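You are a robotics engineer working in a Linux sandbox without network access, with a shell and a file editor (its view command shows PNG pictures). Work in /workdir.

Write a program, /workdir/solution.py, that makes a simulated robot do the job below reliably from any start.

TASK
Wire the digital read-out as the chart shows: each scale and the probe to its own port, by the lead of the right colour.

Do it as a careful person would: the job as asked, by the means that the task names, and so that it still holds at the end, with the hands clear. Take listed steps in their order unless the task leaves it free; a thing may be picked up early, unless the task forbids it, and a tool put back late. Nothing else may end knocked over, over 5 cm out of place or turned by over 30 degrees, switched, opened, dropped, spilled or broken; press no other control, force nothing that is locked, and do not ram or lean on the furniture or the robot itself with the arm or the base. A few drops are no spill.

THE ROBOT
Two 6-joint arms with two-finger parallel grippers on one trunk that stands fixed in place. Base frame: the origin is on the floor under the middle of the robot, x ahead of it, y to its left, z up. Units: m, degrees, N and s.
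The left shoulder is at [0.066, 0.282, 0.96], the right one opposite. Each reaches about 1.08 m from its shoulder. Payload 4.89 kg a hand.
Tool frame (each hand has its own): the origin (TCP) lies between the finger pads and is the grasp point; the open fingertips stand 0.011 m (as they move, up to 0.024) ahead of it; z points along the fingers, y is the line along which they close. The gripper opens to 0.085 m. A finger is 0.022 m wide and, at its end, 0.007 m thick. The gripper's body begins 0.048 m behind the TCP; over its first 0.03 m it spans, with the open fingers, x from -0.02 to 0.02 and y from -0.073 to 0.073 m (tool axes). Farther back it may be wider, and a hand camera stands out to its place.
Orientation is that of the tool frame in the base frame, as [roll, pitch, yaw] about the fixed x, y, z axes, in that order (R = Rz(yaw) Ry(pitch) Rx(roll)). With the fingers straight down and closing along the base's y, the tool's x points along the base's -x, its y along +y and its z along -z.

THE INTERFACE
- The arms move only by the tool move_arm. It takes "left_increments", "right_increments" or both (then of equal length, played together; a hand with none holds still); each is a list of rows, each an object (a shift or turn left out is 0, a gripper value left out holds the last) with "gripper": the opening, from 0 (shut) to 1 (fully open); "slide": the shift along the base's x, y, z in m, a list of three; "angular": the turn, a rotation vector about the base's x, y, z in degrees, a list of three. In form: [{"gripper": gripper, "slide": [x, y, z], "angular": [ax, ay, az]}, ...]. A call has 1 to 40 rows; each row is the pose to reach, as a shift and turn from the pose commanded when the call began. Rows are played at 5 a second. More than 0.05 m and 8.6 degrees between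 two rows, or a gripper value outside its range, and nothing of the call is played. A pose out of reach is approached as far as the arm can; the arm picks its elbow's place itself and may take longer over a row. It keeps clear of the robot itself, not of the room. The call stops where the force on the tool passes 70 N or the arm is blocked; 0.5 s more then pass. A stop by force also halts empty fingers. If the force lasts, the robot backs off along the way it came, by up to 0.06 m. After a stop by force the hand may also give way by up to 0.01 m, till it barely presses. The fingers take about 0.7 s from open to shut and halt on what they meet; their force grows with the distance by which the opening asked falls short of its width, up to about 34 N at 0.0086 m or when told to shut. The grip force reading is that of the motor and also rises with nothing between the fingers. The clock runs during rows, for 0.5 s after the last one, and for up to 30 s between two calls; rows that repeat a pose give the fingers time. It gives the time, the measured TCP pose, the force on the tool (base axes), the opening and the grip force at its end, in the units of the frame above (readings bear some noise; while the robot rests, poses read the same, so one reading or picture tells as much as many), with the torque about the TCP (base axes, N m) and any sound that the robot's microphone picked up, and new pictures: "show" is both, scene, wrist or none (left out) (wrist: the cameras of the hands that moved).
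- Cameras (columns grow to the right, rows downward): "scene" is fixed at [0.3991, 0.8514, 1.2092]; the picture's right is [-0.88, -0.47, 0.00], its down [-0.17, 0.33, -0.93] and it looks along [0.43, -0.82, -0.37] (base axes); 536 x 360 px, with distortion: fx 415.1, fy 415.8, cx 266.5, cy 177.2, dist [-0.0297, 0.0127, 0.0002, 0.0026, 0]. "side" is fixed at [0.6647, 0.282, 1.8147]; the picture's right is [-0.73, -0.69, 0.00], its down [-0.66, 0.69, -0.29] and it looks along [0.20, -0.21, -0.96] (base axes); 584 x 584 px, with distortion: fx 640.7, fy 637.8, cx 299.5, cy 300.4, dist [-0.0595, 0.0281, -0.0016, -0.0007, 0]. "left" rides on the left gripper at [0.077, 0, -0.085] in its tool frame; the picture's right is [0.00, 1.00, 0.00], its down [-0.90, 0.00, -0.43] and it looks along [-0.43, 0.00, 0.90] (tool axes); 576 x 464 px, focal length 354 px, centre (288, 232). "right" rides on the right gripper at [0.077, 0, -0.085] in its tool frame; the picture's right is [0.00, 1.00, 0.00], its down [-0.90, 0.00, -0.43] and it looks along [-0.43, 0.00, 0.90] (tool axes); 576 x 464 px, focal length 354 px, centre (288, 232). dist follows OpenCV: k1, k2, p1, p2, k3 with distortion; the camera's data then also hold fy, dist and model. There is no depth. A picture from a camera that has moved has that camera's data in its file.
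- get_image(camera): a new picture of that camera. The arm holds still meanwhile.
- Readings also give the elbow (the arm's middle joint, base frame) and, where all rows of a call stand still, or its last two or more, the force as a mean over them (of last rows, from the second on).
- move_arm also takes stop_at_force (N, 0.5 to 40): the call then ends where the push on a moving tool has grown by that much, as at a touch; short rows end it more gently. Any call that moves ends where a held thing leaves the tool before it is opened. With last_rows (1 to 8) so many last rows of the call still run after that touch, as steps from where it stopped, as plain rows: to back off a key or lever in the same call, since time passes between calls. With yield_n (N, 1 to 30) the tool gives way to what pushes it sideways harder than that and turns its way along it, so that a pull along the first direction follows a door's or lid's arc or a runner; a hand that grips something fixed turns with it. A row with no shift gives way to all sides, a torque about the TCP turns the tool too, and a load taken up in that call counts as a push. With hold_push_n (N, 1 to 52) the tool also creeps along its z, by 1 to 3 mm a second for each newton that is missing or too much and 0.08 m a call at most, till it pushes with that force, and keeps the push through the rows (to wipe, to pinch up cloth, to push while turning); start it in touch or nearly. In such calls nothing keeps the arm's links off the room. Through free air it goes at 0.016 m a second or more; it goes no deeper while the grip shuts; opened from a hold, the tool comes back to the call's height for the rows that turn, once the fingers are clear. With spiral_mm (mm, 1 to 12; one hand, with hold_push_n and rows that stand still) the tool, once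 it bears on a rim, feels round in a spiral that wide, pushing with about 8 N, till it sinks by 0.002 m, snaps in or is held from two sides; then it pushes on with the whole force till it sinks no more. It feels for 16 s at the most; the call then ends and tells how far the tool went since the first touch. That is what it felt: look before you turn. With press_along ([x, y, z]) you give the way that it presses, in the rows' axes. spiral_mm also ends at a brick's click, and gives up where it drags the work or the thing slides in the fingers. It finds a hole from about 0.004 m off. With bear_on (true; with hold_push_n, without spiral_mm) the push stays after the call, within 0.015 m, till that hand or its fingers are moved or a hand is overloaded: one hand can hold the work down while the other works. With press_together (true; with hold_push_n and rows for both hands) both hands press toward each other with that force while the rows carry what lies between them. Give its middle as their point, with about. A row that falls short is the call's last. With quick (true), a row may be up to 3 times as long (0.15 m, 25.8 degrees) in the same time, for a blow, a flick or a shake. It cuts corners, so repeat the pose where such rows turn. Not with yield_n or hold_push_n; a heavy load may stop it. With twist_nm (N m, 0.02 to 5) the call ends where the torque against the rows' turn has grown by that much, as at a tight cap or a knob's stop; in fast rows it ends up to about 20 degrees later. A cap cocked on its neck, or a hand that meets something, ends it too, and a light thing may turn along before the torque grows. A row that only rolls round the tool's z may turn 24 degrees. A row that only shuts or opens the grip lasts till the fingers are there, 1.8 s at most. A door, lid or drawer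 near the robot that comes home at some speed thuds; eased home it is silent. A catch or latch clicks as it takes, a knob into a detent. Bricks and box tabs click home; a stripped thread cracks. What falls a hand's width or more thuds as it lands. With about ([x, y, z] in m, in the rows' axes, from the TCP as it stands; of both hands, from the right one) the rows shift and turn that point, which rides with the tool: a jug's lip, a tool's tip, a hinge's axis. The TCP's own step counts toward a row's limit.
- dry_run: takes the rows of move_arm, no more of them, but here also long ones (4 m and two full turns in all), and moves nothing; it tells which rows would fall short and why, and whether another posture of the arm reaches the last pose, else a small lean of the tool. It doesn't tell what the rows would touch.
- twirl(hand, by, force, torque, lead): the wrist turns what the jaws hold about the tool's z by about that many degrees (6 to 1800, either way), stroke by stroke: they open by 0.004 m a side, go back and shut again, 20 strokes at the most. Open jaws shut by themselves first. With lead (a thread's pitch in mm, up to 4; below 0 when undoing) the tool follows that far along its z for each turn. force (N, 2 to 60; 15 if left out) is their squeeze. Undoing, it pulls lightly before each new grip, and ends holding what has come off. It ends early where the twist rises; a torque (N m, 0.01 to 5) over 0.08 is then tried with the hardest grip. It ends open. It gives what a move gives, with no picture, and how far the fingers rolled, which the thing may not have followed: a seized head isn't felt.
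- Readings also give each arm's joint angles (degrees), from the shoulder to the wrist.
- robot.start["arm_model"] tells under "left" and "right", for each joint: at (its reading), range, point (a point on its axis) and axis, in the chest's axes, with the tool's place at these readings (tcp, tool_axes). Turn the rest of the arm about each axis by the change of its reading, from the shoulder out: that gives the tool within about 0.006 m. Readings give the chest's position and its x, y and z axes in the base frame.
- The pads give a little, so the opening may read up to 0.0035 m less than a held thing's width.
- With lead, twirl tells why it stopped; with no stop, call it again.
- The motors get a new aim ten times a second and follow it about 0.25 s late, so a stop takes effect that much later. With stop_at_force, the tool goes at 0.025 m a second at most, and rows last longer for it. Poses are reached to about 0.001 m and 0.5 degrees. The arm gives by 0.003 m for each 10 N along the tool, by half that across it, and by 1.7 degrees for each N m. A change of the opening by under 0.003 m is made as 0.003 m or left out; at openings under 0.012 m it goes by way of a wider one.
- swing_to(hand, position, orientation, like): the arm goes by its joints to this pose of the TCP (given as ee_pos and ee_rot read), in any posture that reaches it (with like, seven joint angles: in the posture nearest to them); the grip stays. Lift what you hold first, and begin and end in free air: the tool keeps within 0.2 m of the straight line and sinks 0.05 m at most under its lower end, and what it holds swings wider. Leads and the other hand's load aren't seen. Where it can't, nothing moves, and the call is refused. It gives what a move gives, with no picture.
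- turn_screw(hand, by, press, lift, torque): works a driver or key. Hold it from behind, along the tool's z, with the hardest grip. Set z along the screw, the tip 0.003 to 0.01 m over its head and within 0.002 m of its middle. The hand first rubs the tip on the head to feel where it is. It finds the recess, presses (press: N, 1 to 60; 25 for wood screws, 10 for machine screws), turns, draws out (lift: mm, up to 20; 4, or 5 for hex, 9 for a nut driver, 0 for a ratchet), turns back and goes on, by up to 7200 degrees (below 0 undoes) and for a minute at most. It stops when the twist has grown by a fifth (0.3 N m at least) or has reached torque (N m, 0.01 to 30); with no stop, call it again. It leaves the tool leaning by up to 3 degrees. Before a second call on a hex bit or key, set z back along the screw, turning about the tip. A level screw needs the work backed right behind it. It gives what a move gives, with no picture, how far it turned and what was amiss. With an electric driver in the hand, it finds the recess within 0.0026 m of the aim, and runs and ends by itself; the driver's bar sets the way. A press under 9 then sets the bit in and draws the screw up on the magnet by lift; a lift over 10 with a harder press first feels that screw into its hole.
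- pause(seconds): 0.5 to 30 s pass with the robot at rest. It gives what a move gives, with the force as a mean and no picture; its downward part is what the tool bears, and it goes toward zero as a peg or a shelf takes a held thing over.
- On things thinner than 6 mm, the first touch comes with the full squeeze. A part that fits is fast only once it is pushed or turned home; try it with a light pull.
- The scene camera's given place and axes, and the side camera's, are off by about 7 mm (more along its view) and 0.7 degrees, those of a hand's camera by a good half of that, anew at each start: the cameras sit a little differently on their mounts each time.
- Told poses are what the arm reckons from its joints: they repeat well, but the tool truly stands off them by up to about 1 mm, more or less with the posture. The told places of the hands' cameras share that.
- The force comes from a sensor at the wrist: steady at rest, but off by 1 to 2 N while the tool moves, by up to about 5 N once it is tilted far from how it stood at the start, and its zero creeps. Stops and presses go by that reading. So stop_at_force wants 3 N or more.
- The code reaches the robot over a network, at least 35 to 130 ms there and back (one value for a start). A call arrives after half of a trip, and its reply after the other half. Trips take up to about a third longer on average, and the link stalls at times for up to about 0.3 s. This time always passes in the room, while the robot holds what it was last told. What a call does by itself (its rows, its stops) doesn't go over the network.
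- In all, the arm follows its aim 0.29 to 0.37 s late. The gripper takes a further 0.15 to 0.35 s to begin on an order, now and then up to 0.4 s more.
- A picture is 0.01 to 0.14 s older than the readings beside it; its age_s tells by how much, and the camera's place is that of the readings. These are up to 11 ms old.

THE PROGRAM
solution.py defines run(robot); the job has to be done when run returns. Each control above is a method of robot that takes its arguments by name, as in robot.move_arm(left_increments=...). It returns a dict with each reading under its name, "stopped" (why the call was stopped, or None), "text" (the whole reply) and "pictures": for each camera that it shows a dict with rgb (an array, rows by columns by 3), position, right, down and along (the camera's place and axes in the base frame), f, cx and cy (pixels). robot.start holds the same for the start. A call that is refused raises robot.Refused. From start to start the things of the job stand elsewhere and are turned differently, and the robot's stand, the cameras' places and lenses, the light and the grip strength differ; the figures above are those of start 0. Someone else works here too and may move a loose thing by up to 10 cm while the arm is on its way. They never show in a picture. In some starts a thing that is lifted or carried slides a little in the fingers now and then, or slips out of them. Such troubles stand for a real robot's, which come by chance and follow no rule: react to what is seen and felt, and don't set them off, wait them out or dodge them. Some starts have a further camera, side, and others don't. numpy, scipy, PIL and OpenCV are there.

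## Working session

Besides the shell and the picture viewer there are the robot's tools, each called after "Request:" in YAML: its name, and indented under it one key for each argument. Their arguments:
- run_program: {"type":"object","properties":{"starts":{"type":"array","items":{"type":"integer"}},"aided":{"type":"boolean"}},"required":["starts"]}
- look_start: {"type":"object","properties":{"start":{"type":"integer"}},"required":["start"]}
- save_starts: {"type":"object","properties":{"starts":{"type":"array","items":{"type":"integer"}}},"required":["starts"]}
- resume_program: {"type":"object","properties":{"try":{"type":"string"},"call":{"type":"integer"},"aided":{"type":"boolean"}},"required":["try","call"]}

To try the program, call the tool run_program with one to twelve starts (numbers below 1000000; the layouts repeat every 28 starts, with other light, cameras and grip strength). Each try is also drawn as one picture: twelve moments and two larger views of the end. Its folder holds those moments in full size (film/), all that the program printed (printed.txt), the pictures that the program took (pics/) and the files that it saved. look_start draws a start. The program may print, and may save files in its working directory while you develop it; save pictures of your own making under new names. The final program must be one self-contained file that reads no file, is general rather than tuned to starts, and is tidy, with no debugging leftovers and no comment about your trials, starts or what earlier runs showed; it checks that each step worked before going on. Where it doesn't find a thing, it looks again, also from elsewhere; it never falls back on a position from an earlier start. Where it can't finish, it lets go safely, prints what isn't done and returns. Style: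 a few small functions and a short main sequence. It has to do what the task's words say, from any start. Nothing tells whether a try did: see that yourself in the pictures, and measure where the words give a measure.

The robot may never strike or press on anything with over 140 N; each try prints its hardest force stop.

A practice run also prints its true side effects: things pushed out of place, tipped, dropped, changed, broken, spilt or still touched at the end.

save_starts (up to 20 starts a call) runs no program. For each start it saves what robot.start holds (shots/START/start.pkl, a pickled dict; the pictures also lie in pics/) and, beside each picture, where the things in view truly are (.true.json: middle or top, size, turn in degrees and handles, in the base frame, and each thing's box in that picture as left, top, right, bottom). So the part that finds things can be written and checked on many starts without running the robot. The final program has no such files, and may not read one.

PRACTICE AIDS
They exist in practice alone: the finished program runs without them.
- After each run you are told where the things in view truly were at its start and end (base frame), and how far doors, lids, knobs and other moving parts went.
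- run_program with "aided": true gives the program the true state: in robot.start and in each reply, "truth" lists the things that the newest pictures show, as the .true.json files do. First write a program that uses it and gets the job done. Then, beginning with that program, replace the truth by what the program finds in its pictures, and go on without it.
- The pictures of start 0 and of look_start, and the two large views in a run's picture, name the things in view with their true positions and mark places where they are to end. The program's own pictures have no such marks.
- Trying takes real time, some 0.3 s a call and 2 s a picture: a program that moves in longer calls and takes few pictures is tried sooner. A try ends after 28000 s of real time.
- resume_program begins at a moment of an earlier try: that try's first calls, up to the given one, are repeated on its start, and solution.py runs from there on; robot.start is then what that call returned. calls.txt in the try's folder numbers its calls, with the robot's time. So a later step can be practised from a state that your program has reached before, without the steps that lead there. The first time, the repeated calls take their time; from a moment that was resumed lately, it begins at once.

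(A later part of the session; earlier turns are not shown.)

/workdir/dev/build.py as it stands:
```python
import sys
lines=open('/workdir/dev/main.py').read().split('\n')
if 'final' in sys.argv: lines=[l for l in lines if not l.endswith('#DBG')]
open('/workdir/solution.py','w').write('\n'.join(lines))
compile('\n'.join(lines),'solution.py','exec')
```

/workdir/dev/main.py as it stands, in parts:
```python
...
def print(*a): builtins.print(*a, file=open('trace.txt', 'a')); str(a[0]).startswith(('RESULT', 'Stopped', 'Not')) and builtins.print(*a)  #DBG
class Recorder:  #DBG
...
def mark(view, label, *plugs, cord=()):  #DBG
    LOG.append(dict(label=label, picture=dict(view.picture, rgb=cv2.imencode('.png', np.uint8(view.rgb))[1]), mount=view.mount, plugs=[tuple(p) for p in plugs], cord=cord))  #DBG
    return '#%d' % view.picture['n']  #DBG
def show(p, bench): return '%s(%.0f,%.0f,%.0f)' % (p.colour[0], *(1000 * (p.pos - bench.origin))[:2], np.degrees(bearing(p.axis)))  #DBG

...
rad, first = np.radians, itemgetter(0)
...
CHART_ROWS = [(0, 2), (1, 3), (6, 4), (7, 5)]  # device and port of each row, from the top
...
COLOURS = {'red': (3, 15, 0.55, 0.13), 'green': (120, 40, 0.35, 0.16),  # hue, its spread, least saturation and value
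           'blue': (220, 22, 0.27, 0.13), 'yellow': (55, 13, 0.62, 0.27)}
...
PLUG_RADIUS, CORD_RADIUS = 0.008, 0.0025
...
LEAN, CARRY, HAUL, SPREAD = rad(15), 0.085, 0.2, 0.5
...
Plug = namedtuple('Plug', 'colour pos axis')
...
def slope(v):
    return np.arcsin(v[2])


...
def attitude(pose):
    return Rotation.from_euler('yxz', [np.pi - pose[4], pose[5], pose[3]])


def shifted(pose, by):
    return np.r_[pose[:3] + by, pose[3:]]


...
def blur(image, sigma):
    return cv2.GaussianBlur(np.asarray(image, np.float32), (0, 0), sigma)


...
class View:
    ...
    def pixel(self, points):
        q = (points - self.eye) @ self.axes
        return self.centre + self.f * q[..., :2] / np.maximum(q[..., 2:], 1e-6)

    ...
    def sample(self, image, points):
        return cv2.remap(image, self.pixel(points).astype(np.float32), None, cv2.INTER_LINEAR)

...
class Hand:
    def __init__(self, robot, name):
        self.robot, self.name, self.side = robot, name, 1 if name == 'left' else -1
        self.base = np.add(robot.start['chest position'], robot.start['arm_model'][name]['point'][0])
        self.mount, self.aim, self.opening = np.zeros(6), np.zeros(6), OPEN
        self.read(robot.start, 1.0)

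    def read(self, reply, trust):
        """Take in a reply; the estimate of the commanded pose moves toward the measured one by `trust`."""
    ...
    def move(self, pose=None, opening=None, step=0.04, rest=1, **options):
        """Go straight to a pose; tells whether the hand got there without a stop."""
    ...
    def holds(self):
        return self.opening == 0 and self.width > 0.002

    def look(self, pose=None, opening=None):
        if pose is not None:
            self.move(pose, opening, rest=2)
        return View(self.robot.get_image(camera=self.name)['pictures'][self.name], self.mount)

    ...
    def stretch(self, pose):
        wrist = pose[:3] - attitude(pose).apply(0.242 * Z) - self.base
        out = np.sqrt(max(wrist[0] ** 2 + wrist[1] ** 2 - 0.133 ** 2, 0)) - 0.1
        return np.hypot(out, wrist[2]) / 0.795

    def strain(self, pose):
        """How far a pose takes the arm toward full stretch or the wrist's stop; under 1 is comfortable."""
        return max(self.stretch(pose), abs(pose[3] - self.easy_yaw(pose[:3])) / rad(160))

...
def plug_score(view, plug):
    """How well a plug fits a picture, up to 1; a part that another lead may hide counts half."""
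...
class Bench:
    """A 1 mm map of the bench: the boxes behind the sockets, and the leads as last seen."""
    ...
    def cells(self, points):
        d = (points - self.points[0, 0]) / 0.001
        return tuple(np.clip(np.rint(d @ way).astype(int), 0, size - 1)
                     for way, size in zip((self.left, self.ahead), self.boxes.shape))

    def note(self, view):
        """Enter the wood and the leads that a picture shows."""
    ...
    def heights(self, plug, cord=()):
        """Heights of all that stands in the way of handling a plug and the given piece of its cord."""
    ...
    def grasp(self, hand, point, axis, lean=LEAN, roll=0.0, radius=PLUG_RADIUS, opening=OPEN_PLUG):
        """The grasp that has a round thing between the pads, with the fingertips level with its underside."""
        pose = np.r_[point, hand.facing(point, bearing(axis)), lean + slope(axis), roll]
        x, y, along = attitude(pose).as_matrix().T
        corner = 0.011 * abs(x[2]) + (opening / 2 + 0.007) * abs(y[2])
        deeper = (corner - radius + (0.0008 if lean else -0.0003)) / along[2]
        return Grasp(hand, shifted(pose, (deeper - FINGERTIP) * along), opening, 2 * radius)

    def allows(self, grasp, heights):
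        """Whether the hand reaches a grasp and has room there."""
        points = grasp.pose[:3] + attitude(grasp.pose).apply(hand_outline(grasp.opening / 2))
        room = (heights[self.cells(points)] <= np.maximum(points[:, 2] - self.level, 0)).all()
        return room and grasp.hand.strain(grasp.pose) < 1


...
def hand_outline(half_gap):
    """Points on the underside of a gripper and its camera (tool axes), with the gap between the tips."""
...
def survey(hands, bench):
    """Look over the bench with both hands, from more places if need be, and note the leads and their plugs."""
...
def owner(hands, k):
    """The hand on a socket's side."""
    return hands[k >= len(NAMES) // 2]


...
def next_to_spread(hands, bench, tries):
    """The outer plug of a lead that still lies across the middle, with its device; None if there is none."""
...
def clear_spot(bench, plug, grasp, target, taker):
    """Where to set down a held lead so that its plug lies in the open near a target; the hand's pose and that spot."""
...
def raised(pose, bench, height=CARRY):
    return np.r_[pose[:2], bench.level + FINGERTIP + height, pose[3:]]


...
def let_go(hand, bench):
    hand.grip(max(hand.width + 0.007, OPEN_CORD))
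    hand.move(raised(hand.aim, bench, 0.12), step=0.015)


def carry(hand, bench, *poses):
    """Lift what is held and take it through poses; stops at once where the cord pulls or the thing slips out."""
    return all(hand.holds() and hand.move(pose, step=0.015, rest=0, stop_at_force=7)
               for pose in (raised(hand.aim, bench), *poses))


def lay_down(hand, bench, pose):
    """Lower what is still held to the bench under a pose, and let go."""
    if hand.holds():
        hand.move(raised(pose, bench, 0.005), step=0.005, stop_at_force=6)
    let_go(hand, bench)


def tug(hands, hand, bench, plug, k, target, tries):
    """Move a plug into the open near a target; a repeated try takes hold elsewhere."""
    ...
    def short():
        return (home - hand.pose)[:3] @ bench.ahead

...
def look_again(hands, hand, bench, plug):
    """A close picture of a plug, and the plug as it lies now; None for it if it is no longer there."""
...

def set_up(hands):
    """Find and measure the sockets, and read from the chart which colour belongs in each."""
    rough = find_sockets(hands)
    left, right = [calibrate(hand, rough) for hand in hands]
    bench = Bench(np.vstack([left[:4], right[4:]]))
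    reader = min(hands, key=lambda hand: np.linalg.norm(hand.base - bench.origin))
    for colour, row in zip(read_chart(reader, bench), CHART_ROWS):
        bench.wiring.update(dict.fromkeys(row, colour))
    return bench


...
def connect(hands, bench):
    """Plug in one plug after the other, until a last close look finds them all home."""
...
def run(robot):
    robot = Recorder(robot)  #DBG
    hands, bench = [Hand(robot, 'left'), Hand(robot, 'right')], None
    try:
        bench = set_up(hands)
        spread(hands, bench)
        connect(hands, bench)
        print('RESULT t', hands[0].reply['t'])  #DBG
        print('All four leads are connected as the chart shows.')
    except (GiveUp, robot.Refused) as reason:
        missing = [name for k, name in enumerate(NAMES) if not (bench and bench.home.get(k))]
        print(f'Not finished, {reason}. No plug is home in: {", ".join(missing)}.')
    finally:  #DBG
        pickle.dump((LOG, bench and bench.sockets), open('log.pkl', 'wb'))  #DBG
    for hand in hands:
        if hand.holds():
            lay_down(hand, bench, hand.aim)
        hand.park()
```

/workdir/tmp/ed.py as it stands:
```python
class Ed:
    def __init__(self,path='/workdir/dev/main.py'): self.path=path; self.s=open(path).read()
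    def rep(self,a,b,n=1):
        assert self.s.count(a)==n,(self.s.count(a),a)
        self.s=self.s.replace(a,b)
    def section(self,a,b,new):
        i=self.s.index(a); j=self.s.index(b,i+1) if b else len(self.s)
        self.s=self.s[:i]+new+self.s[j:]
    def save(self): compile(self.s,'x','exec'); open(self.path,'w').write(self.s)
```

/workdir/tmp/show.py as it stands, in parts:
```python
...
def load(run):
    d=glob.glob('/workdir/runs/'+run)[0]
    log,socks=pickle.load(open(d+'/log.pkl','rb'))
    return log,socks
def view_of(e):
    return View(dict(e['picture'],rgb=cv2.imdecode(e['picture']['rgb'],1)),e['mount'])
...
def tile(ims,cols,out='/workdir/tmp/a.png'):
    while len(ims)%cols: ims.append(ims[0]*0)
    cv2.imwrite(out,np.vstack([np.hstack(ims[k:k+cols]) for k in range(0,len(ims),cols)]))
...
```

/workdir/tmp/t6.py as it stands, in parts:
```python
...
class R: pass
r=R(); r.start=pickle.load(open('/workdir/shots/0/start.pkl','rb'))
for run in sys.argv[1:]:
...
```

```bash
cd /workdir && tmp/brief.sh 012_start3 012_start8 012_start10 012_start11 | cut -c1-170 | head -90
```

```text
== 012_start3
l r(-50,400,86)>out #69 TUG 0 roll 0 [-53. 97.] 0.0
r y(-91,-319,-83)>out #86 TUG 0 roll 0 [ -14. -181.] 0.0
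l g(-174,264,88)>out #103 TUG 0 roll 0 [ -1. 235.] 0.0
r b(-27,-358,-90)>out #120 TUG 16 roll 0 [-136. -139.] 0.0
l r(-66,7,-83)>2 #137 TUG 11 roll 20 [-25. 60.] 0.0
l r(-92,66,-84)>2 #154 h-0.6 h-1.6 p5.7 p1.0 s0.6
r y(-135,-4,92)>5 #179 h-1.6 h-2.0 p3.0 p-0.8! ~194 s-0.6
l g(-183,3,-91)>3 #204 h-1.9 h-2.2 p3.4 p-0.5 s-0.1
r b(-47,-18,71)>4 #229 TUG 9 roll 10 [-44. -1.] 0.0
r b(-91,-11,63)>4 #246 h-1.6 h-2.0 p11.9 ~259 SPIRAL short 4.2 [-4.1721  0.0741  2.6928] t:  left_ee_pos: [0.5502, 0.4201, 1.0801] left_ee_rot: [-179.9, 0.0, 180.0] left_
l g(-181,429,87)>1 #273 h-1.0 h-1.7 p5.4 p0.4 s-0.6
r b(-160,-445,-92)>6 #298 h-1.4 h-2.7 p6.9 p0.6 s0.5
l r(-114,485,78)>0 #323 h-1.1 h-2.0 p6.4 p1.0 s0.2
r y(-123,-441,-67)>7 #348 h-1.2 h-1.9 p5.0 p0.3 s-0.6 s0.3 s-0.2 s0.6 s-0.1 s0.4 s-0.3 s0.3 s-0.7 RESULT t 867.8 All four leads are connected as the chart show
== 012_start8
l g(-139,346,85)>out #69 TUG 0 roll 0 [ -1. 152.] 0.0
l r(-91,302,89)>out #86 TUG 0 roll 0 [ -0. 171.] 0.0
r y(-182,-271,-96)>out #103 TUG 0 roll 0 [ 6. -227.] 0.0
r b(-53,-342,-91)>out #120 TUG 3 roll 10 [ -51. -155.] 0.0
l r(-89,-22,-89)>2 #137 h-0.2 h-0.4 p4.1 p-1.2 s0.2
r y(-183,-6,92)>5 #162 h-1.1 h-2.2 p1.5 p1.0 s-0.2
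l g(-141,3,-89)>3 #187 h-0.0 h-2.0 p5.3 p0.6 s-0.
r b(-51,-5,82)>4 #212 TUG 3 roll 10 [-41. -14.] 0.0 ~217
r b(-51,-5,81)>4 #228 TUG 3 roll 10 [-41. -14.] 0.0 ~233
r b(-52,-4,80)>4 #244 TUG 11 roll 20 [-40. -14.] 0.0 ~249
l g(-149,429,81)>1 #260 h0.4 h-1.3 p5.8 p0.7 s-0.1
r b(-104,-498,-95)>6 #285 h-0.5 h-1.7 p6.9 p0.2 s-0.1
l r(-91,477,83)>0 #310 h0.0 ~318 BACK
l r(-91,480,77)>0 #327 h0.1 h-0.3 p4.9 p-0.2 s0.3
r y(-176,-452,-81)>7 #352 h-1.3 h-1.2 p4.0 p-2.7! ~367 s-1.
l b(-31,80,44)>4 #377 TUG 149 roll 0 [-65. 42.] 0.0 w4.0 ~383
r b(-36,62,-1)>4 #394 TUG 71 roll 0 [-56. 76.] 0.0 w3.6
r b(-157,172,51)>4 #411 h-1.8 h-1.9 p5.6 p-0.1 s0.1 s0.3 s-0.1 s0.3 s0.4 s0.4 s-0.3 s0.4 s-0.8 RESULT t 961.5 All four leads are connected as the chart show
== 012_start10
r b(-85,-341,-92)>out #69 TUG 0 roll 0 [ -19. -157.] 0.0 w15.2
l g(-162,327,87)>out #86 TUG 0 roll 0 [ -3. 170.] 0.0 ~89
r y(-147,-306,-93)>out #103 TUG 0 roll 0 [ -17. -192.] 0.0
l r(-68,255,85)>out #120 TUG 0 roll 0 [-37. 241.] 0.0 w15.2
r b(-98,-416,-94)>out #137 TUG 0 roll 0 [ -7. -81.] 0.0
l r(-116,-54,-111)>2 #154 TUG 18 roll 20 [-12. 144.] 0.0
l r(-131,89,-119)>2 #171 h-0.4 h-0.5 p6.0 p-1.3 s0.3
r y(-138,-4,87)>5 #196 h-1.1 h0.1 p-1.0 p-1.4! ~211 s-0.
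l g(-178,1,-83)>3 #221 h-0.0 h-1.3 p6.5 p0.7 s-0.1
r b(-156,111,175)>4 #246 TUG 11 roll 20 [ 27. -119.] 0.0
r b(-169,20,-167)>4 #263 TUG 31 roll 0 [51. 1.] -35.0 w3.2
r b(-143,23,175)>4 #280 tilt-11 h-0.5 h0.1 p4.0 p-2.1! ~295 s-0.5
l g(-195,294,80)>1 #305 TUG 7 roll 20 [ 66. -25.] 0.0
l g(-130,275,69)>1 #322 TUG 0 roll 0 [ 37. -17.] 0.0
l g(-93,262,56)>1 #341 h-0.2 h-1.4 p6.8 p0.6 s-0.6
r b(-70,-265,-109)>6 #366 h-1.1 h-0.8 p5.2 p-1.0 s-0.4
l r(-132,472,76)>0 #391 h-0.3 h-1.0 p7.0 p0.2 s0.5
r y(-164,-491,-95)>7 #416 h-0.1 h-1.0 p6.3 p0.2 s-0.6 s0.5 s-0.4 s0. s0.1 s-0.4 s-0.2 s-0.2 s-0.7 RESULT t 962.8 All four leads are connected as the chart show
== 012_start11
l g(-155,362,81)>out #69 TUG 0 roll 0 [ 3. 137.] 0.0
l r(-98,316,89)>out #86 TUG 0 roll 0 [ 6. 182.] 0.0
r y(-155,-283,-95)>out #103 TUG 0 roll 0 [ 1. -214.] 0.0
r b(-33,-228,-88)>out #120 TUG 7 roll 20 [ -60. -269.] 0.0
l r(-98,3,-90)>2 #137 TUG 3 roll 10 [ 6. 64.] 0.0
l r(-92,65,-91)>2 #154 h0.1 h0.3 p5.0 p-0.9 s0.2
r y(-132,-3,87)>5 #179 h-1.1 h-1.6 p0.6 p0.6 s-0.6
l g(-209,5,-96)>3 #204 h0.0 h0.5 p5.2 p-0.9 s-0.1
r b(-59,-3,84)>4 #229 TUG 3 roll 10 [-34. -15.] 0.0 ~234
r b(-56,-1,82)>4 #245 TUG 3 roll 10 [-36. -16.] 0.0 ~250
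r b(-56,-1,81)>4 #261 TUG 11 roll 20 [-36. -17.] 0.0 ~266
l g(-163,433,83)>1 #277 TUG 8 roll 0 [ 71. -102.] 0.0
l g(-94,336,51)>1 #296 TUG 16 roll 0 [ 1. -53.] 0.0
l g(-94,286,39)>1 #313 TUG 16 roll 10 [ 2. -52.] 0.0
r b(-93,-497,-90)>6 #330 h-0.7 h-1.1 p5.6 p0.2 s-0.
l r(-103,486,76)>0 #355 h0.3 h0.2 p6.3 p0.3 s0.5
r y(-158,-447,-77)>7 #380 h-0.8 h-1.7 p6.8 p1.0 s0.1
l b(-30,85,39)>4 #405 TUG 149 roll 0 [-75. 41.] 0.0 w4.5 ~411
r b(-106,64,12)>4 #422 h-1.2 h-1.5 p5.7 p-0.9! ~437 s0.3
l g(-110,243,18)>1 #447 TUG 18 roll -20 [ 18. -32.] 0.0
l g(-93,212,14)>1 #466 TUG 50 roll 0 [ 1. -50.] 0.0 w3.5
l g(-94,166,12)>1 #483 TUG 51 roll 0 [ 2. 57.] 0.0 w3.5
l g(-93,226,11)>1 #500 TUG 64 roll 0 [ 1. -39.] 0.0 w3.5
l g(-96,194,14)>1 #517 TUG 65 roll 0 [ 3. 52.] 0.0 w3.5
l g(-95,252,15)>1 #536 TUG 80 roll 0 [ 2. -41.] 0.0 ~539 w3.5
l g(-99,223,22)>1 #553 TUG 68 roll 0 [ 6. -49.] 0.0 w3.5
l g(-96,183,15)>1 #570 TUG 128 roll 0 [ 4. 64.] 0.0 w3.5
l g(-101,262,17)>1 #587 TUG 80 roll 0 [ 8. -40.] 0.0 w3.5
l g(-102,239,13)>1 #604 TUG 153 roll 0 [ 10. -40.] 0.0 w3.8
l g(-133,250,17)>1 #621 TUG 47 roll 0 [ 41. -27.] 0.0 w3.5
l g(-98,230,7)>1 #638 TUG 156 roll 0 [ 5. -44.] 0.0 w3.8
l g(-148,251,20)>1 #655 TUG 40 roll 0 [ 44. -17.] 0.0 w3.5
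l g(-113,240,6)>1 #672 TUG 41 roll 0 [ 20. -42.] 0.0 w3.5
l g(-99,203,-6)>1 #689 TUG 119 roll 0 [ 6. -41.] 0.0 w3.2
l g(-121,212,-4)>1 #706 TUG 9 roll -10 [ 29. -37.] 0.0
l g(-97,177,-14)>1 #723 TUG 139 roll 0 [ 4. 58.] 0.0 ~726 w3.5
```

```bash
cd /workdir && grep -n "~" runs/012_start8/trace.txt runs/012_start11/trace.txt runs/012_start10/trace.txt | grep -v "^.*SPIRAL" | cut -c1-230 | head -20; python tmp/show.py 012_start11 4 0.62 close tug second n=225-320
```

```text
runs/012_start8/trace.txt:58:   ~ 217 right [ 0.788 -0.024  0.848 -1.708  0.     0.174] [ 0.79  -0.026  0.793 -1.711  0.009  0.182] [0.6, -3.7, 0.5] stopped in row 3 (right hand): the force on the tool changed by as much as was as
runs/012_start8/trace.txt:64:   ~ 233 right [ 0.788 -0.024  0.848 -1.74  -0.001  0.174] [ 0.789 -0.025  0.794 -1.745  0.002  0.175] [2.1, -1.1, 2.4] stopped in row 3 (right hand): the force on the tool changed by as much as was as
runs/012_start8/trace.txt:70:   ~ 249 right [ 0.785 -0.015  0.848 -1.761  0.     0.35 ] [ 0.785 -0.014  0.793 -1.762  0.002  0.353] [0.2, -0.6, -2.8] stopped in row 3 (right hand): the force on the tool changed by as much as was a
runs/012_start8/trace.txt:97:   ~ 318 left [0.751 0.453 0.848 1.449 0.261 0.   ] [ 0.751  0.453  0.796  1.448  0.26  -0.002] [1.3, -0.9, 0.3] stopped in row 3 (left hand): the held thing left the tool; the commanded pose is now th
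runs/012_start8/trace.txt:118:   ~ 367 right [ 0.817 -0.345  0.883 -0.002  0.241  0.   ] [ 0.825 -0.345  0.884 -0.003  0.26   0.002] [0.3, 0.4, 1.9] None
runs/012_start8/trace.txt:125:   ~ 383 left [0.696 0.055 0.923 0.594 0.    0.   ] [ 0.698  0.045  0.915  0.593 -0.002 -0.002] [2.1, -5.2, -3.0] stopped in row 8 (left hand): the force on the tool changed by as much as was asked; t
runs/012_start11/trace.txt:63:   ~ 234 right [ 0.782  0.077  0.848 -1.692  0.     0.175] [ 0.782  0.077  0.789 -1.69   0.005  0.176] [0.7, -2.0, -3.9] stopped in row 3 (right hand): the force on the tool changed by as much as was 
runs/012_start11/trace.txt:69:   ~ 250 right [ 0.784  0.079  0.848 -1.722 -0.     0.174] [ 0.784  0.078  0.789 -1.726  0.004  0.176] [0.0, -1.4, -2.5] stopped in row 3 (right hand): the force on the tool changed by as much as was 
runs/012_start11/trace.txt:75:   ~ 266 right [ 0.781  0.088  0.848 -1.732  0.     0.348] [ 0.782  0.088  0.791 -1.728  0.006  0.346] [-1.2, -0.5, -3.3] stopped in row 3 (right hand): the force on the tool changed by as much as was
runs/012_start11/trace.txt:127:   ~ 411 left [0.683 0.157 0.923 0.61  0.    0.   ] [ 0.686  0.142  0.912  0.614 -0.002 -0.002] [3.5, -5.1, -2.0] stopped in row 8 (left hand): the force on the tool changed by as much as was asked; 
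runs/012_start11/trace.txt:137:   ~ 437 right [ 0.816  0.055  0.883 -0.005  0.237 -0.005] [ 0.826  0.054  0.882 -0.003  0.26   0.   ] [-0.2, 0.5, 0.3] None
runs/012_start11/trace.txt:170:   ~ 539 left [0.675 0.302 0.763 0.58  0.    0.   ] [0.675 0.302 0.764 0.581 0.003 0.002] [0.5, 0.0, 1.3] stopped in row 13 (left hand): the force on the tool changed by as much as was asked; the 
runs/012_start11/trace.txt:226:   ~ 726 left [0.608 0.246 0.763 0.592 0.    0.   ] [0.608 0.246 0.764 0.593 0.002 0.   ] [2.4, -0.1, 0.9] stopped in row 13 (left hand): the force on the tool changed by as much as was asked; the 
runs/012_start10/trace.txt:12:   ~ 89 left [0.681 0.359 0.763 1.523 0.    0.   ] [0.681 0.359 0.764 1.518 0.002 0.002] [0.5, 0.0, 1.1] stopped in row 13 (left hand): the force on the tool changed by as much as was asked; the 
runs/012_start10/trace.txt:53:   ~ 211 right [ 0.816 -0.047  0.883  0.001  0.234 -0.008] [ 0.825 -0.047  0.883  0.002  0.251  0.   ] [-0.4, -0.1, 0.0] None
runs/012_start10/trace.txt:84:   ~ 295 right [ 0.816  0.005  0.883 -0.002  0.241 -0.002] [ 0.825  0.004  0.884 -0.002  0.262 -0.002] [0.1, -0.3, 0.4] None
13
```

View /workdir/tmp/a.png

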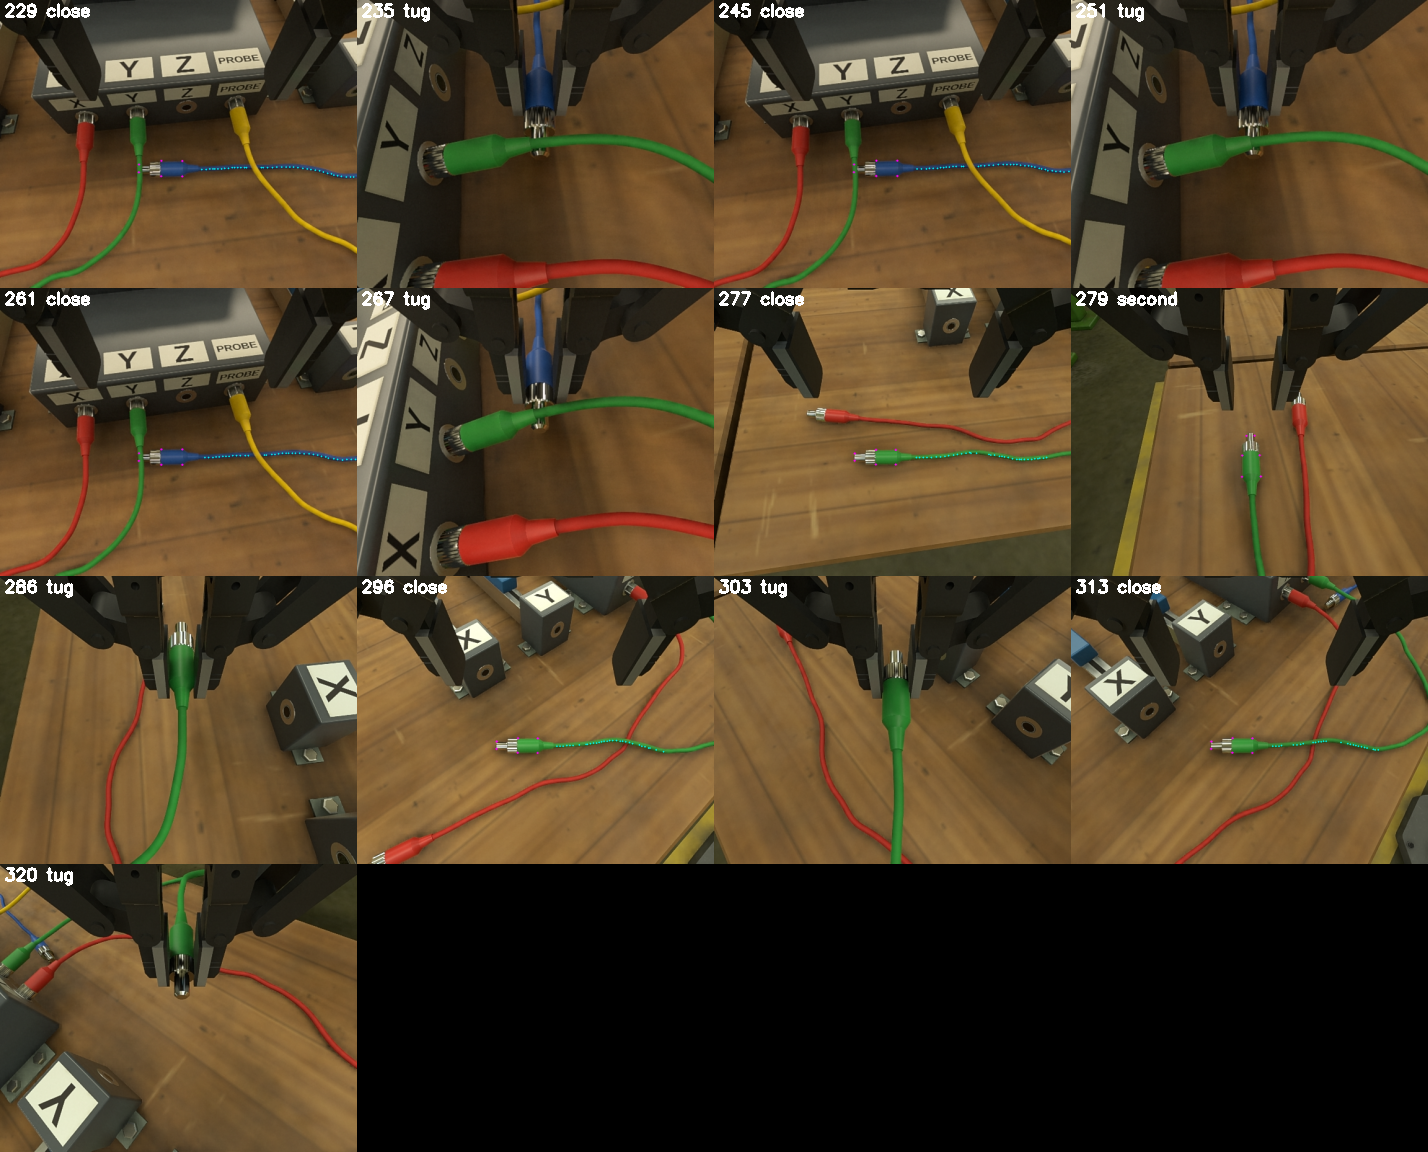

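```bash
cd /workdir && grep -h -A2 "^job left g" runs/012_start11/trace.txt runs/012_start10/trace.txt | grep refit | cut -c1-120 | head -24; python - <<'E'
import sys; sys.path.insert(0,'/workdir/tmp')
from show import *
log,_=load('012_start11')
ims=[]
for e in log:
    if e['picture']['n'] in (277,279,449,206):
        v=view_of(e); p=Plug(*e['plugs'][0])
        rgb=blur(v.rgb,0.6)/255; hue,sat,val=cv2.split(cv2.cvtColor(rgb,cv2.COLOR_RGB2HSV))
        wood=v.wood>0
        px=np.int32(v.pixel(p.pos))
        print(e['picture']['n'],e['label'],'%.2f'%plug_score(v,p),'wood',wood.mean().round(2),np.median(rgb[wood],axis=0),'plug',rgb[px[1]-3:px[1]+4,px[0]-3:px[0]+4].mean((0,1)))
        ims+= [np.uint8(v.rgb)[::-1,::-1,::-1][::2,::2], np.uint8(255*np.dstack([v.masks['red'],v.masks['green'],v.wood*0.4]))[::-1,::-1,::-1][::2,::2]]
tile(ims,4)
E
```

```text
   refit 0.92 [-0.1 -0.3  0.3] pitch 1.4 yaw -0.3 #206
   refit 0.91 [-0.9 -0.3  1.1] pitch -1.1 yaw 0.5 #279
   refit 0.93 [-0.1 -0.  -0.1] pitch 0.5 yaw 0.2 #449
   refit 0.92 [-0.2  0.1  0.2] pitch 0.4 yaw 0.3 #519
   refit 0.93 [ 0.3  0.  -1.1] pitch 1.5 yaw -0.8 #223
   refit 0.91 [ 0.6  0.1 -0.8] pitch 0.6 yaw -0.5 #324
   refit 0.93 [ 0.4  0.2 -0.5] pitch 2.0 yaw 0.4 #343
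206 second 0.93 wood 0.47 [0.5098 0.3844 0.2205] plug [0.2965 0.588  0.2796]
277 close 0.90 wood 0.73 [0.5333 0.4011 0.228 ] plug [0.26   0.5819 0.2544]
279 second 0.92 wood 0.59 [0.5059 0.3799 0.2149] plug [0.2766 0.5577 0.2584]
449 second 0.93 wood 0.7 [0.5728 0.4285 0.2428] plug [0.268  0.619  0.2592]
```

View /workdir/tmp/a.png

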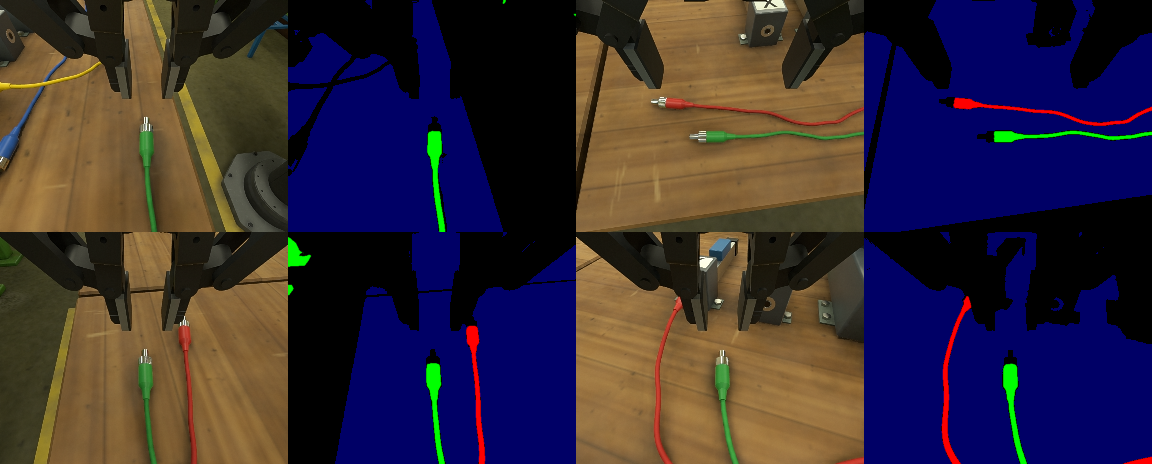

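```bash
cd /workdir && cat > tmp/replay.py <<'E'
import sys; sys.path.insert(0,'/workdir/tmp')
from show import *
import main
main.print=lambda *a: None
class R: pass
r=R(); r.start=pickle.load(open('/workdir/shots/0/start.pkl','rb'))
def replay(run):
    log,socks=load(run); b=Bench(socks)
    for c,row in zip(COLOURS,CHART_ROWS): b.wiring.update(dict.fromkeys(row,c))
    hands=[Hand(r,'left'),Hand(r,'right')]
    for e in log:
        if e['label'] in ('survey','close'):
            v=view_of(e); b.note(v); ps=[Plug(*p) for p in e['plugs']]
            if e['label']=='survey':
                b.loose=[p for p in ps if p.pos[2]<b.level+0.02]; b.seated={int(np.argmin(abs(socks[:,1]-p.pos[1]))):p for p in ps if p.pos[2]>b.level+0.02}
            yield e,v,ps,b,hands
E
python - <<'E'
import sys; sys.path.insert(0,'/workdir/tmp')
from replay import *
for e,v,ps,b,hands in replay('012_start11'):
    if e['picture']['n'] in (277,296,313,466,483):
        p=ps[0]; g=b.grasp(hands[0],p.pos,p.axis); H=b.heights(p)
        pts=g.pose[:3]+attitude(g.pose).apply(hand_outline(g.opening/2))
        bad=H[b.cells(pts)]>np.maximum(pts[:,2]-b.level,0)
        d=pts[bad]-p.pos
        print(e['picture']['n'],'strain %.2f'%hands[0].strain(g.pose),[(round(1000*x@p.axis),round(1000*x@np.cross(Z,p.axis)),round(1000*float(h))) for x,h in zip(d,H[b.cells(pts[bad])])][:8],[c for c in COLOURS if b.leads[c][b.cells(pts[bad])].any()])
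    if e['picture']['n']>490: break
E
```

```text
277 strain 0.63 [] []
296 strain 0.68 [(2, 8, 6), (-7, 8, 6), (-9, 8, 6)] ['yellow']
313 strain 0.67 [(-3, 8, 6)] ['yellow']
466 strain 0.67 [(7, 8, 6), (6, 8, 6), (-7, 8, 6)] ['yellow']
483 strain 0.68 [(-3, 8, 6), (-5, 8, 6), (-7, 8, 6)] ['yellow']
```

```bash
cd /workdir && python - <<'E'
import sys; sys.path.insert(0,'/workdir/tmp')
from replay import *
for run in ['012_start11','012_start10','012_start3','011_start5','011_start1']:
    n=0
    for e,v,ps,b,hands in replay(run):
        n+=1
        if n in (2,3):
            print(run,e['label'],[(c[0],int(m.sum()),round(cv2.morphologyEx(m,cv2.MORPH_OPEN,np.ones((3,3))).sum()/m.sum(),2)) for c,m in b.leads.items()])
        if n>3: break
E
```

```text
012_start11 survey [('r', 3422, np.float64(1.0)), ('g', 3205, np.float64(1.0)), ('b', 2808, np.float64(1.0)), ('y', 3822, np.float64(1.0))]
012_start11 close [('r', 3463, np.float64(1.0)), ('g', 3257, np.float64(0.99)), ('b', 2872, np.float64(1.0)), ('y', 3782, np.float64(1.0))]
012_start10 survey [('r', 3574, np.float64(1.0)), ('g', 3208, np.float64(1.0)), ('b', 2670, np.float64(0.98)), ('y', 3721, np.float64(1.0))]
012_start10 close [('r', 3486, np.float64(1.0)), ('g', 3132, np.float64(1.0)), ('b', 2830, np.float64(1.0)), ('y', 3641, np.float64(0.99))]
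012_start3 survey [('r', 3682, np.float64(1.0)), ('g', 3220, np.float64(1.0)), ('b', 2474, np.float64(0.96)), ('y', 3949, np.float64(0.99))]
012_start3 close [('r', 3640, np.float64(1.0)), ('g', 3220, np.float64(1.0)), ('b', 2474, np.float64(0.96)), ('y', 3949, np.float64(0.99))]
011_start5 survey [('r', 3568, np.float64(1.0)), ('g', 3146, np.float64(1.0)), ('b', 2721, np.float64(1.0)), ('y', 3717, np.float64(1.0))]
011_start5 close [('r', 3630, np.float64(1.0)), ('g', 3285, np.float64(1.0)), ('b', 2948, np.float64(1.0)), ('y', 3767, np.float64(1.0))]
011_start1 survey [('r', 3461, np.float64(1.0)), ('g', 3164, np.float64(1.0)), ('b', 2853, np.float64(1.0)), ('y', 3702, np.float64(1.0))]
011_start1 close [('r', 3533, np.float64(1.0)), ('g', 3354, np.float64(1.0)), ('b', 3155, np.float64(1.0)), ('y', 3718, np.float64(1.0))]
```

```bash
cd /workdir && python - <<'E'
import sys; sys.path.insert(0,'/workdir/tmp')
from ed import Ed
e=Ed()
e.rep("""            self.leads[colour][seen] = (self.top & (view.sample(mask, points) > 0.5))[seen]""",
"""            lead = cv2.morphologyEx(self.top & (view.sample(mask, points) > 0.5), cv2.MORPH_OPEN, np.ones((3, 3)))
            self.leads[colour][seen] = lead[seen]""")
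e.rep("[::-1])), 12, 0, -1)","[::-1])), 15, 0, -1)")
e.section("def next_to_spread","def next_to_plug",'''def next_to_spread(hands, bench, tries):
    """The next outer plug to draw aside, or else inner plug to clear from the ports, with its device and target."""
    options = []
    for (k, _), plug in product(CHART_ROWS, bench.loose):
        hand = owner(hands, k)
        outward = hand.side * bench.left
        ahead, out = np.array([bench.ahead, outward]) @ (plug.pos - bench.origin)
        outer = plug.axis @ outward > 0
        if plug.colour == bench.wiring[k] and tries[k, outer] < 2 and (out < SPREAD - 0.07 if outer else ahead > -0.08):
            target = bench.origin + np.clip(ahead, -0.18, -0.1) * bench.ahead + (SPREAD if outer else 0.02) * outward
            clear = bench.allows(bench.grasp(hand, plug.pos, plug.axis, 0), bench.heights(plug))
            options.append((tries[k, outer] - 3 * outer - 0.5 * clear - out, plug, k, outer, target))
    return min(options, key=first)[1:] if options else None


''')
e.rep('''        (plug, k), hand = job, owner(hands, job[1])
        tries[k] += 1
        print('job', hand.name, show(plug, bench), '-> out')  #DBG
        _, plug = look_again(hands, hand, bench, plug)
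        if plug:
            lane = np.clip((plug.pos - bench.origin) @ bench.ahead, -0.18, -0.1)
            tug(hands, hand, bench, plug, k, bench.origin + lane * bench.ahead + SPREAD * hand.side * bench.left, 1)
''','''        plug, k, outer, target = job
        tries[k, outer] += 1
        hand = owner(hands, k)
        print('job', hand.name, show(plug, bench), '-> out' if outer else '-> in')  #DBG
        _, plug = look_again(hands, hand, bench, plug)
        if plug:
            tug(hand, bench, plug, target, taker=hand)
''')
e.rep("def tug(hands, hand, bench, plug, k, target, tries):","def tug(hand, bench, plug, target, taker, tries=1):")
e.rep('''"""Move a plug into the open near a target; a repeated try takes hold elsewhere."""''','''"""Move a plug into the open near a target, for a hand to take it there; a repeated try holds it elsewhere."""''')
e.rep("clear_spot(bench, plug, grasp, target, owner(hands, k))","clear_spot(bench, plug, grasp, target, taker)")
e.rep('''        there = carry(hand, bench, over)
        mark(hand.look(), 'tug')  #DBG
        lay_down(hand, bench, goal if there else hand.aim)''','''        carry(hand, bench, over)
        mark(hand.look(), 'tug')  #DBG
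        lay_down(hand, bench, goal)''')
e.section("def lay_down","def tug(",'''def lay_down(hand, bench, pose):
    """Lower what is still held to the bench under a pose, or straight down if it is held back, and let go."""
    if hand.holds() and not hand.move(raised(pose, bench, 0.005), step=0.005, stop_at_force=6) and hand.holds():
        hand.move(raised(hand.aim, bench, 0.005), step=0.005, stop_at_force=6)
    let_go(hand, bench)


''')
e.rep('''    carry(hand, bench, raised(grasp.pose, bench))
    lay_down(hand, bench, hand.aim)''','''    carry(hand, bench, raised(grasp.pose, bench))
    lay_down(hand, bench, grasp.pose)''')
e.rep('''        hand.move(shifted(hand.aim, (short() + 0.002 + force / 3500) * bench.ahead), step=0.001, stop_at_force=force)
        print('   push', force, 'short %.1f' % (1000 * short()), hand.reply[hand.name + '_force'], '' if hand.reply['stopped'] else 'NOSTOP')  #DBG
''','''        hand.press((short() + 0.002 + force / 3500) * bench.ahead, force)
        print('   push', force, 'short %.1f' % (1000 * short()), hand.reply[hand.name + '_force'], '' if hand.reply['stopped'] else 'NOSTOP')  #DBG
''')
e.rep("        hand.move(shifted(grasp.pose, 0.03 * bench.ahead), step=0.001, stop_at_force=40)\n","        hand.press(0.03 * bench.ahead, 40)\n")
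e.rep('''    def grip(self, opening):''','''    def press(self, way, force):
        """Push slowly along a way until the force has grown by so much, and end with the arm relaxed."""
        goal = shifted(self.aim, way)
        self.move(goal, step=0.001, stop_at_force=force)
        if not self.stopped:
            self.aim = goal
            self.move(np.r_[self.pose[:3], goal[3:]], step=0.003)

    def grip(self, opening):''')
e.rep("        self.width = reply[self.name + '_width']\n","        self.width, self.stopped = reply[self.name + '_width'], reply.get('stopped')\n")
e.rep("        return not reply['stopped'] and np.linalg","        return not self.stopped and np.linalg")
e.rep('''        return (hand is owner(hands, k) and abs(slope(plug.axis)) < rad(15)
                and bench.allows(bench.grasp(hand, plug.pos, plug.axis), bench.heights(plug)))

    hand = min(hands, key=lambda hand: (hand.stretch(np.r_[plug.pos, 0, 0, 0]) > 0.98, hand is not owner(hands, k)))
''','''        heights = bench.heights(plug)
        heights[heights < PLUG_RADIUS] *= tries < 6  # after many tries, let the fingers feel for cords in their way
        grasp = bench.grasp(hand, plug.pos, plug.axis)
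        return hand is taker and abs(slope(plug.axis)) < rad(15) and bench.allows(grasp, heights)

    taker = owner(hands, k)
    hand = min(hands, key=lambda hand: (hand.stretch(np.r_[plug.pos, 0, 0, 0]) > 0.98, hand is not taker))
''')
e.rep("tug(hands, hand, bench, measured or near or plug, k, (2 * plug.pos + bench.sockets[k]) / 3, tries)","tug(hand, bench, measured or near or plug, (2 * plug.pos + bench.sockets[k]) / 3, taker, tries)")
e.save()
E
python dev/build.py; python - <<'E'
import sys; sys.path.insert(0,'/workdir/tmp')
from replay import *
for e,v,ps,b,hands in replay('012_start11'):
    if e['label']=='close' and ps[0].colour=='green' and e['picture']['n']>270:
        p=ps[0]; print(e['picture']['n'],b.allows(b.grasp(hands[0],p.pos,p.axis),b.heights(p)),end='; ')
    if e['label']=='survey' and e['picture']['n']==134:
        j=next_to_spread(hands,b,Counter()); print(show(j[0],b),j[1:])
    if e['picture']['n']>560: break
E
python - <<'E'
import pickle
s=pickle.load(open('/workdir/shots/0/start.pkl','rb')); print(type(s), 'stopped' in s)
E
```

```text
b(-59,-3,84) (6, np.False_, array([0.7427, 0.0603, 0.7394]))
277 True; 296 True; 313 True; 447 True; 466 True; 483 True; 500 True; 517 True; 536 True; 553 True; <class 'dict'> True
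```

```bash
cd /workdir && cat > dev/resume.py <<'E'
"""resume.py RUN: debug build that takes its calibration from an earlier run and goes straight to connect()"""
import sys; sys.path.insert(0,'/workdir/tmp')
from show import *
log,socks=load(sys.argv[1])
sv=[e for e in log if e['label']=='survey'][:2]
st=pickle.load(open('/workdir/shots/0/start.pkl','rb'))
src=open('/workdir/dev/main.py').read()
src=src.replace("robot = Recorder(robot)  #DBG","robot = Recorder(robot); robot.start = dict(robot.start); robot.start.setdefault('arm_model', %r)"%{n:{'point':[list(map(float,st['arm_model'][n]['point'][0]))]} for n in ('left','right')})
src+='''
def set_up(hands):
    bench = Bench(np.array(%r))
    for h, m in zip(hands, %r): h.mount = np.array(m)
    for colour, row in zip(COLOURS, CHART_ROWS): bench.wiring.update(dict.fromkeys(row, colour))
    return bench
def spread(hands, bench): survey(hands, bench)
MAX_ROUNDS = %s
'''%(socks.tolist(),[e['mount'].tolist() for e in sv],sys.argv[2])
open('/workdir/solution.py','w').write(src)
E
grep -n "^survey\|^job" runs/011_start6/trace.txt | sed -n '/right y(-129/,+3p' | cut -c1-120; python dev/resume.py 011_start6 5
```

```text
122:job right y(-129,-345,-58) -> 7
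131:survey #432 #433 0234567 
132:survey #436 #437 0234567 
133:survey #440 #441 0234567 
```

Request:
resume_program:
  try: "011_start6"
  call: 433
  aided: true

```text
start 6: the program ran to its end; ended at 1177 s after 138 calls; force stops 0; side effects: none; picture: runs/013_start6/film.png
truly, at the start (base frame, m): red lead middle [0.765, 0.024, 0.745]; red plug middle [0.732, 0.276, 0.748], turned -4.0 degrees; red plug middle [0.816, -0.227, 0.748], turned -175.0 degrees; green lead middle [0.622, -0.035, 0.743]; green plug middle [0.632, 0.224, 0.748], turned -2.0 degrees; green plug middle [0.612, -0.294, 0.748], turned 177.0 degrees; blue lead middle [0.783, -0.052, 0.747]; blue plug middle [0.801, 0.203, 0.748], turned 170.0 degrees; blue plug middle [0.861, -0.285, 0.75], turned 5.0 degrees; yellow lead middle [0.7, -0.177, 0.744]; yellow plug middle [0.744, 0.072, 0.753], turned -177.0 degrees; yellow plug middle [0.744, -0.427, 0.748], turned 18.0 degrees
truly, at the end (base frame, m): red lead middle [0.758, 0.125, 0.76]; red plug middle [0.83, 0.305, 0.774], turned -89.0 degrees; red plug middle [0.83, 0.058, 0.774], turned 90.0 degrees; green lead middle [0.681, -0.048, 0.776]; green plug middle [0.562, -0.027, 0.718], turned -116.0 degrees; green plug middle [0.83, 0.006, 0.773], turned 113.0 degrees; blue lead middle [0.777, -0.098, 0.757]; blue plug middle [0.83, -0.046, 0.774], turned -92.0 degrees; blue plug middle [0.83, -0.235, 0.774], turned -90.0 degrees; yellow lead middle [0.716, -0.183, 0.762]; yellow plug middle [0.83, -0.098, 0.774], turned -93.0 degrees; yellow plug middle [0.83, -0.344, 0.774], turned -90.0 degrees
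Not finished, too many tries. No plug is home in: Y scale.
```

```bash
cd /workdir && grep -v "^   seat\|doubts\|^survey" runs/013_start6/trace.txt | cut -c1-200 | head -30; python tmp/show.py 013_start6 4 0.62 close tug pickfail
```

```text
job right g(-283,-106,-165) -> haul
   close #39
   ~ 42 right [ 0.592 -0.119  0.763  0.225  0.     0.   ] [ 0.592 -0.119  0.764  0.229  0.     0.003] [0.0, -0.8, 0.6] stopped in row 13 (right hand): the force on the tool changed by as much as was a
   gripped 3.6 off [ 0.4 -0.3  1. ] [-0.9, -0.9, 0.4] 39.7
   ~ 44 right [ 0.592 -0.119  0.849  0.229  0.     0.003] [ 0.594 -0.119  0.836  0.229  0.     0.003] [0.4, -0.5, -1.3] stopped in row 6 (right hand): the force on the tool changed by as much as was a
job right g(-283,-47,-162) -> haul
   close #66
   gripped 3.6 off [ 0.4 -0.1  1. ] [-0.9, -2.2, 2.7] 39.6
   ~ 72 right [ 0.688 -0.022  0.964  0.275 -0.     0.001] [ 0.623 -0.047  0.885  0.274 -0.005  0.   ] [0.7, -1.7, -1.5] stopped in row 5 (right hand): the force on the tool changed by as much as was a
job right g(-283,-94,-158) -> haul
   close #94
   gripped 3.6 off [-0.3  0.3  1. ] [-0.7, -1.8, 2.1] 40.1
   ~ 100 right [ 0.688 -0.022  0.964 -0.19   0.    -0.001] [ 0.683 -0.027  0.955 -0.19  -0.002 -0.002] [1.4, -2.3, -5.7] stopped in row 12 (right hand): the force on the tool changed by as much as was
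   ~ 102 right [ 0.667 -0.004  0.769 -0.19   0.     0.   ] [ 0.666 -0.004  0.772 -0.19   0.002  0.   ] [-0.8, -1.8, 2.1] None
job left g(-272,-21,-162) -> 1
   NOT THERE #111
   tug at 3 mm, roll -10, by [96. 75.] 0.0
   gripped 0.0 off [0.1 0.  0.2] [-0.7, 0.8, 0.2] 32.0
   PICK FAILED #116
job left g(-272,-21,-162) -> 1
   NOT THERE #125
   tug at 16 mm, roll -10, by [96. 75.] 0.0
   gripped 0.0 off [0.2 0.3 0.4] [-0.4, -0.2, 1.1] 32.1
   PICK FAILED #130
Not finished, too many tries. No plug is home in: Y scale.
10
```

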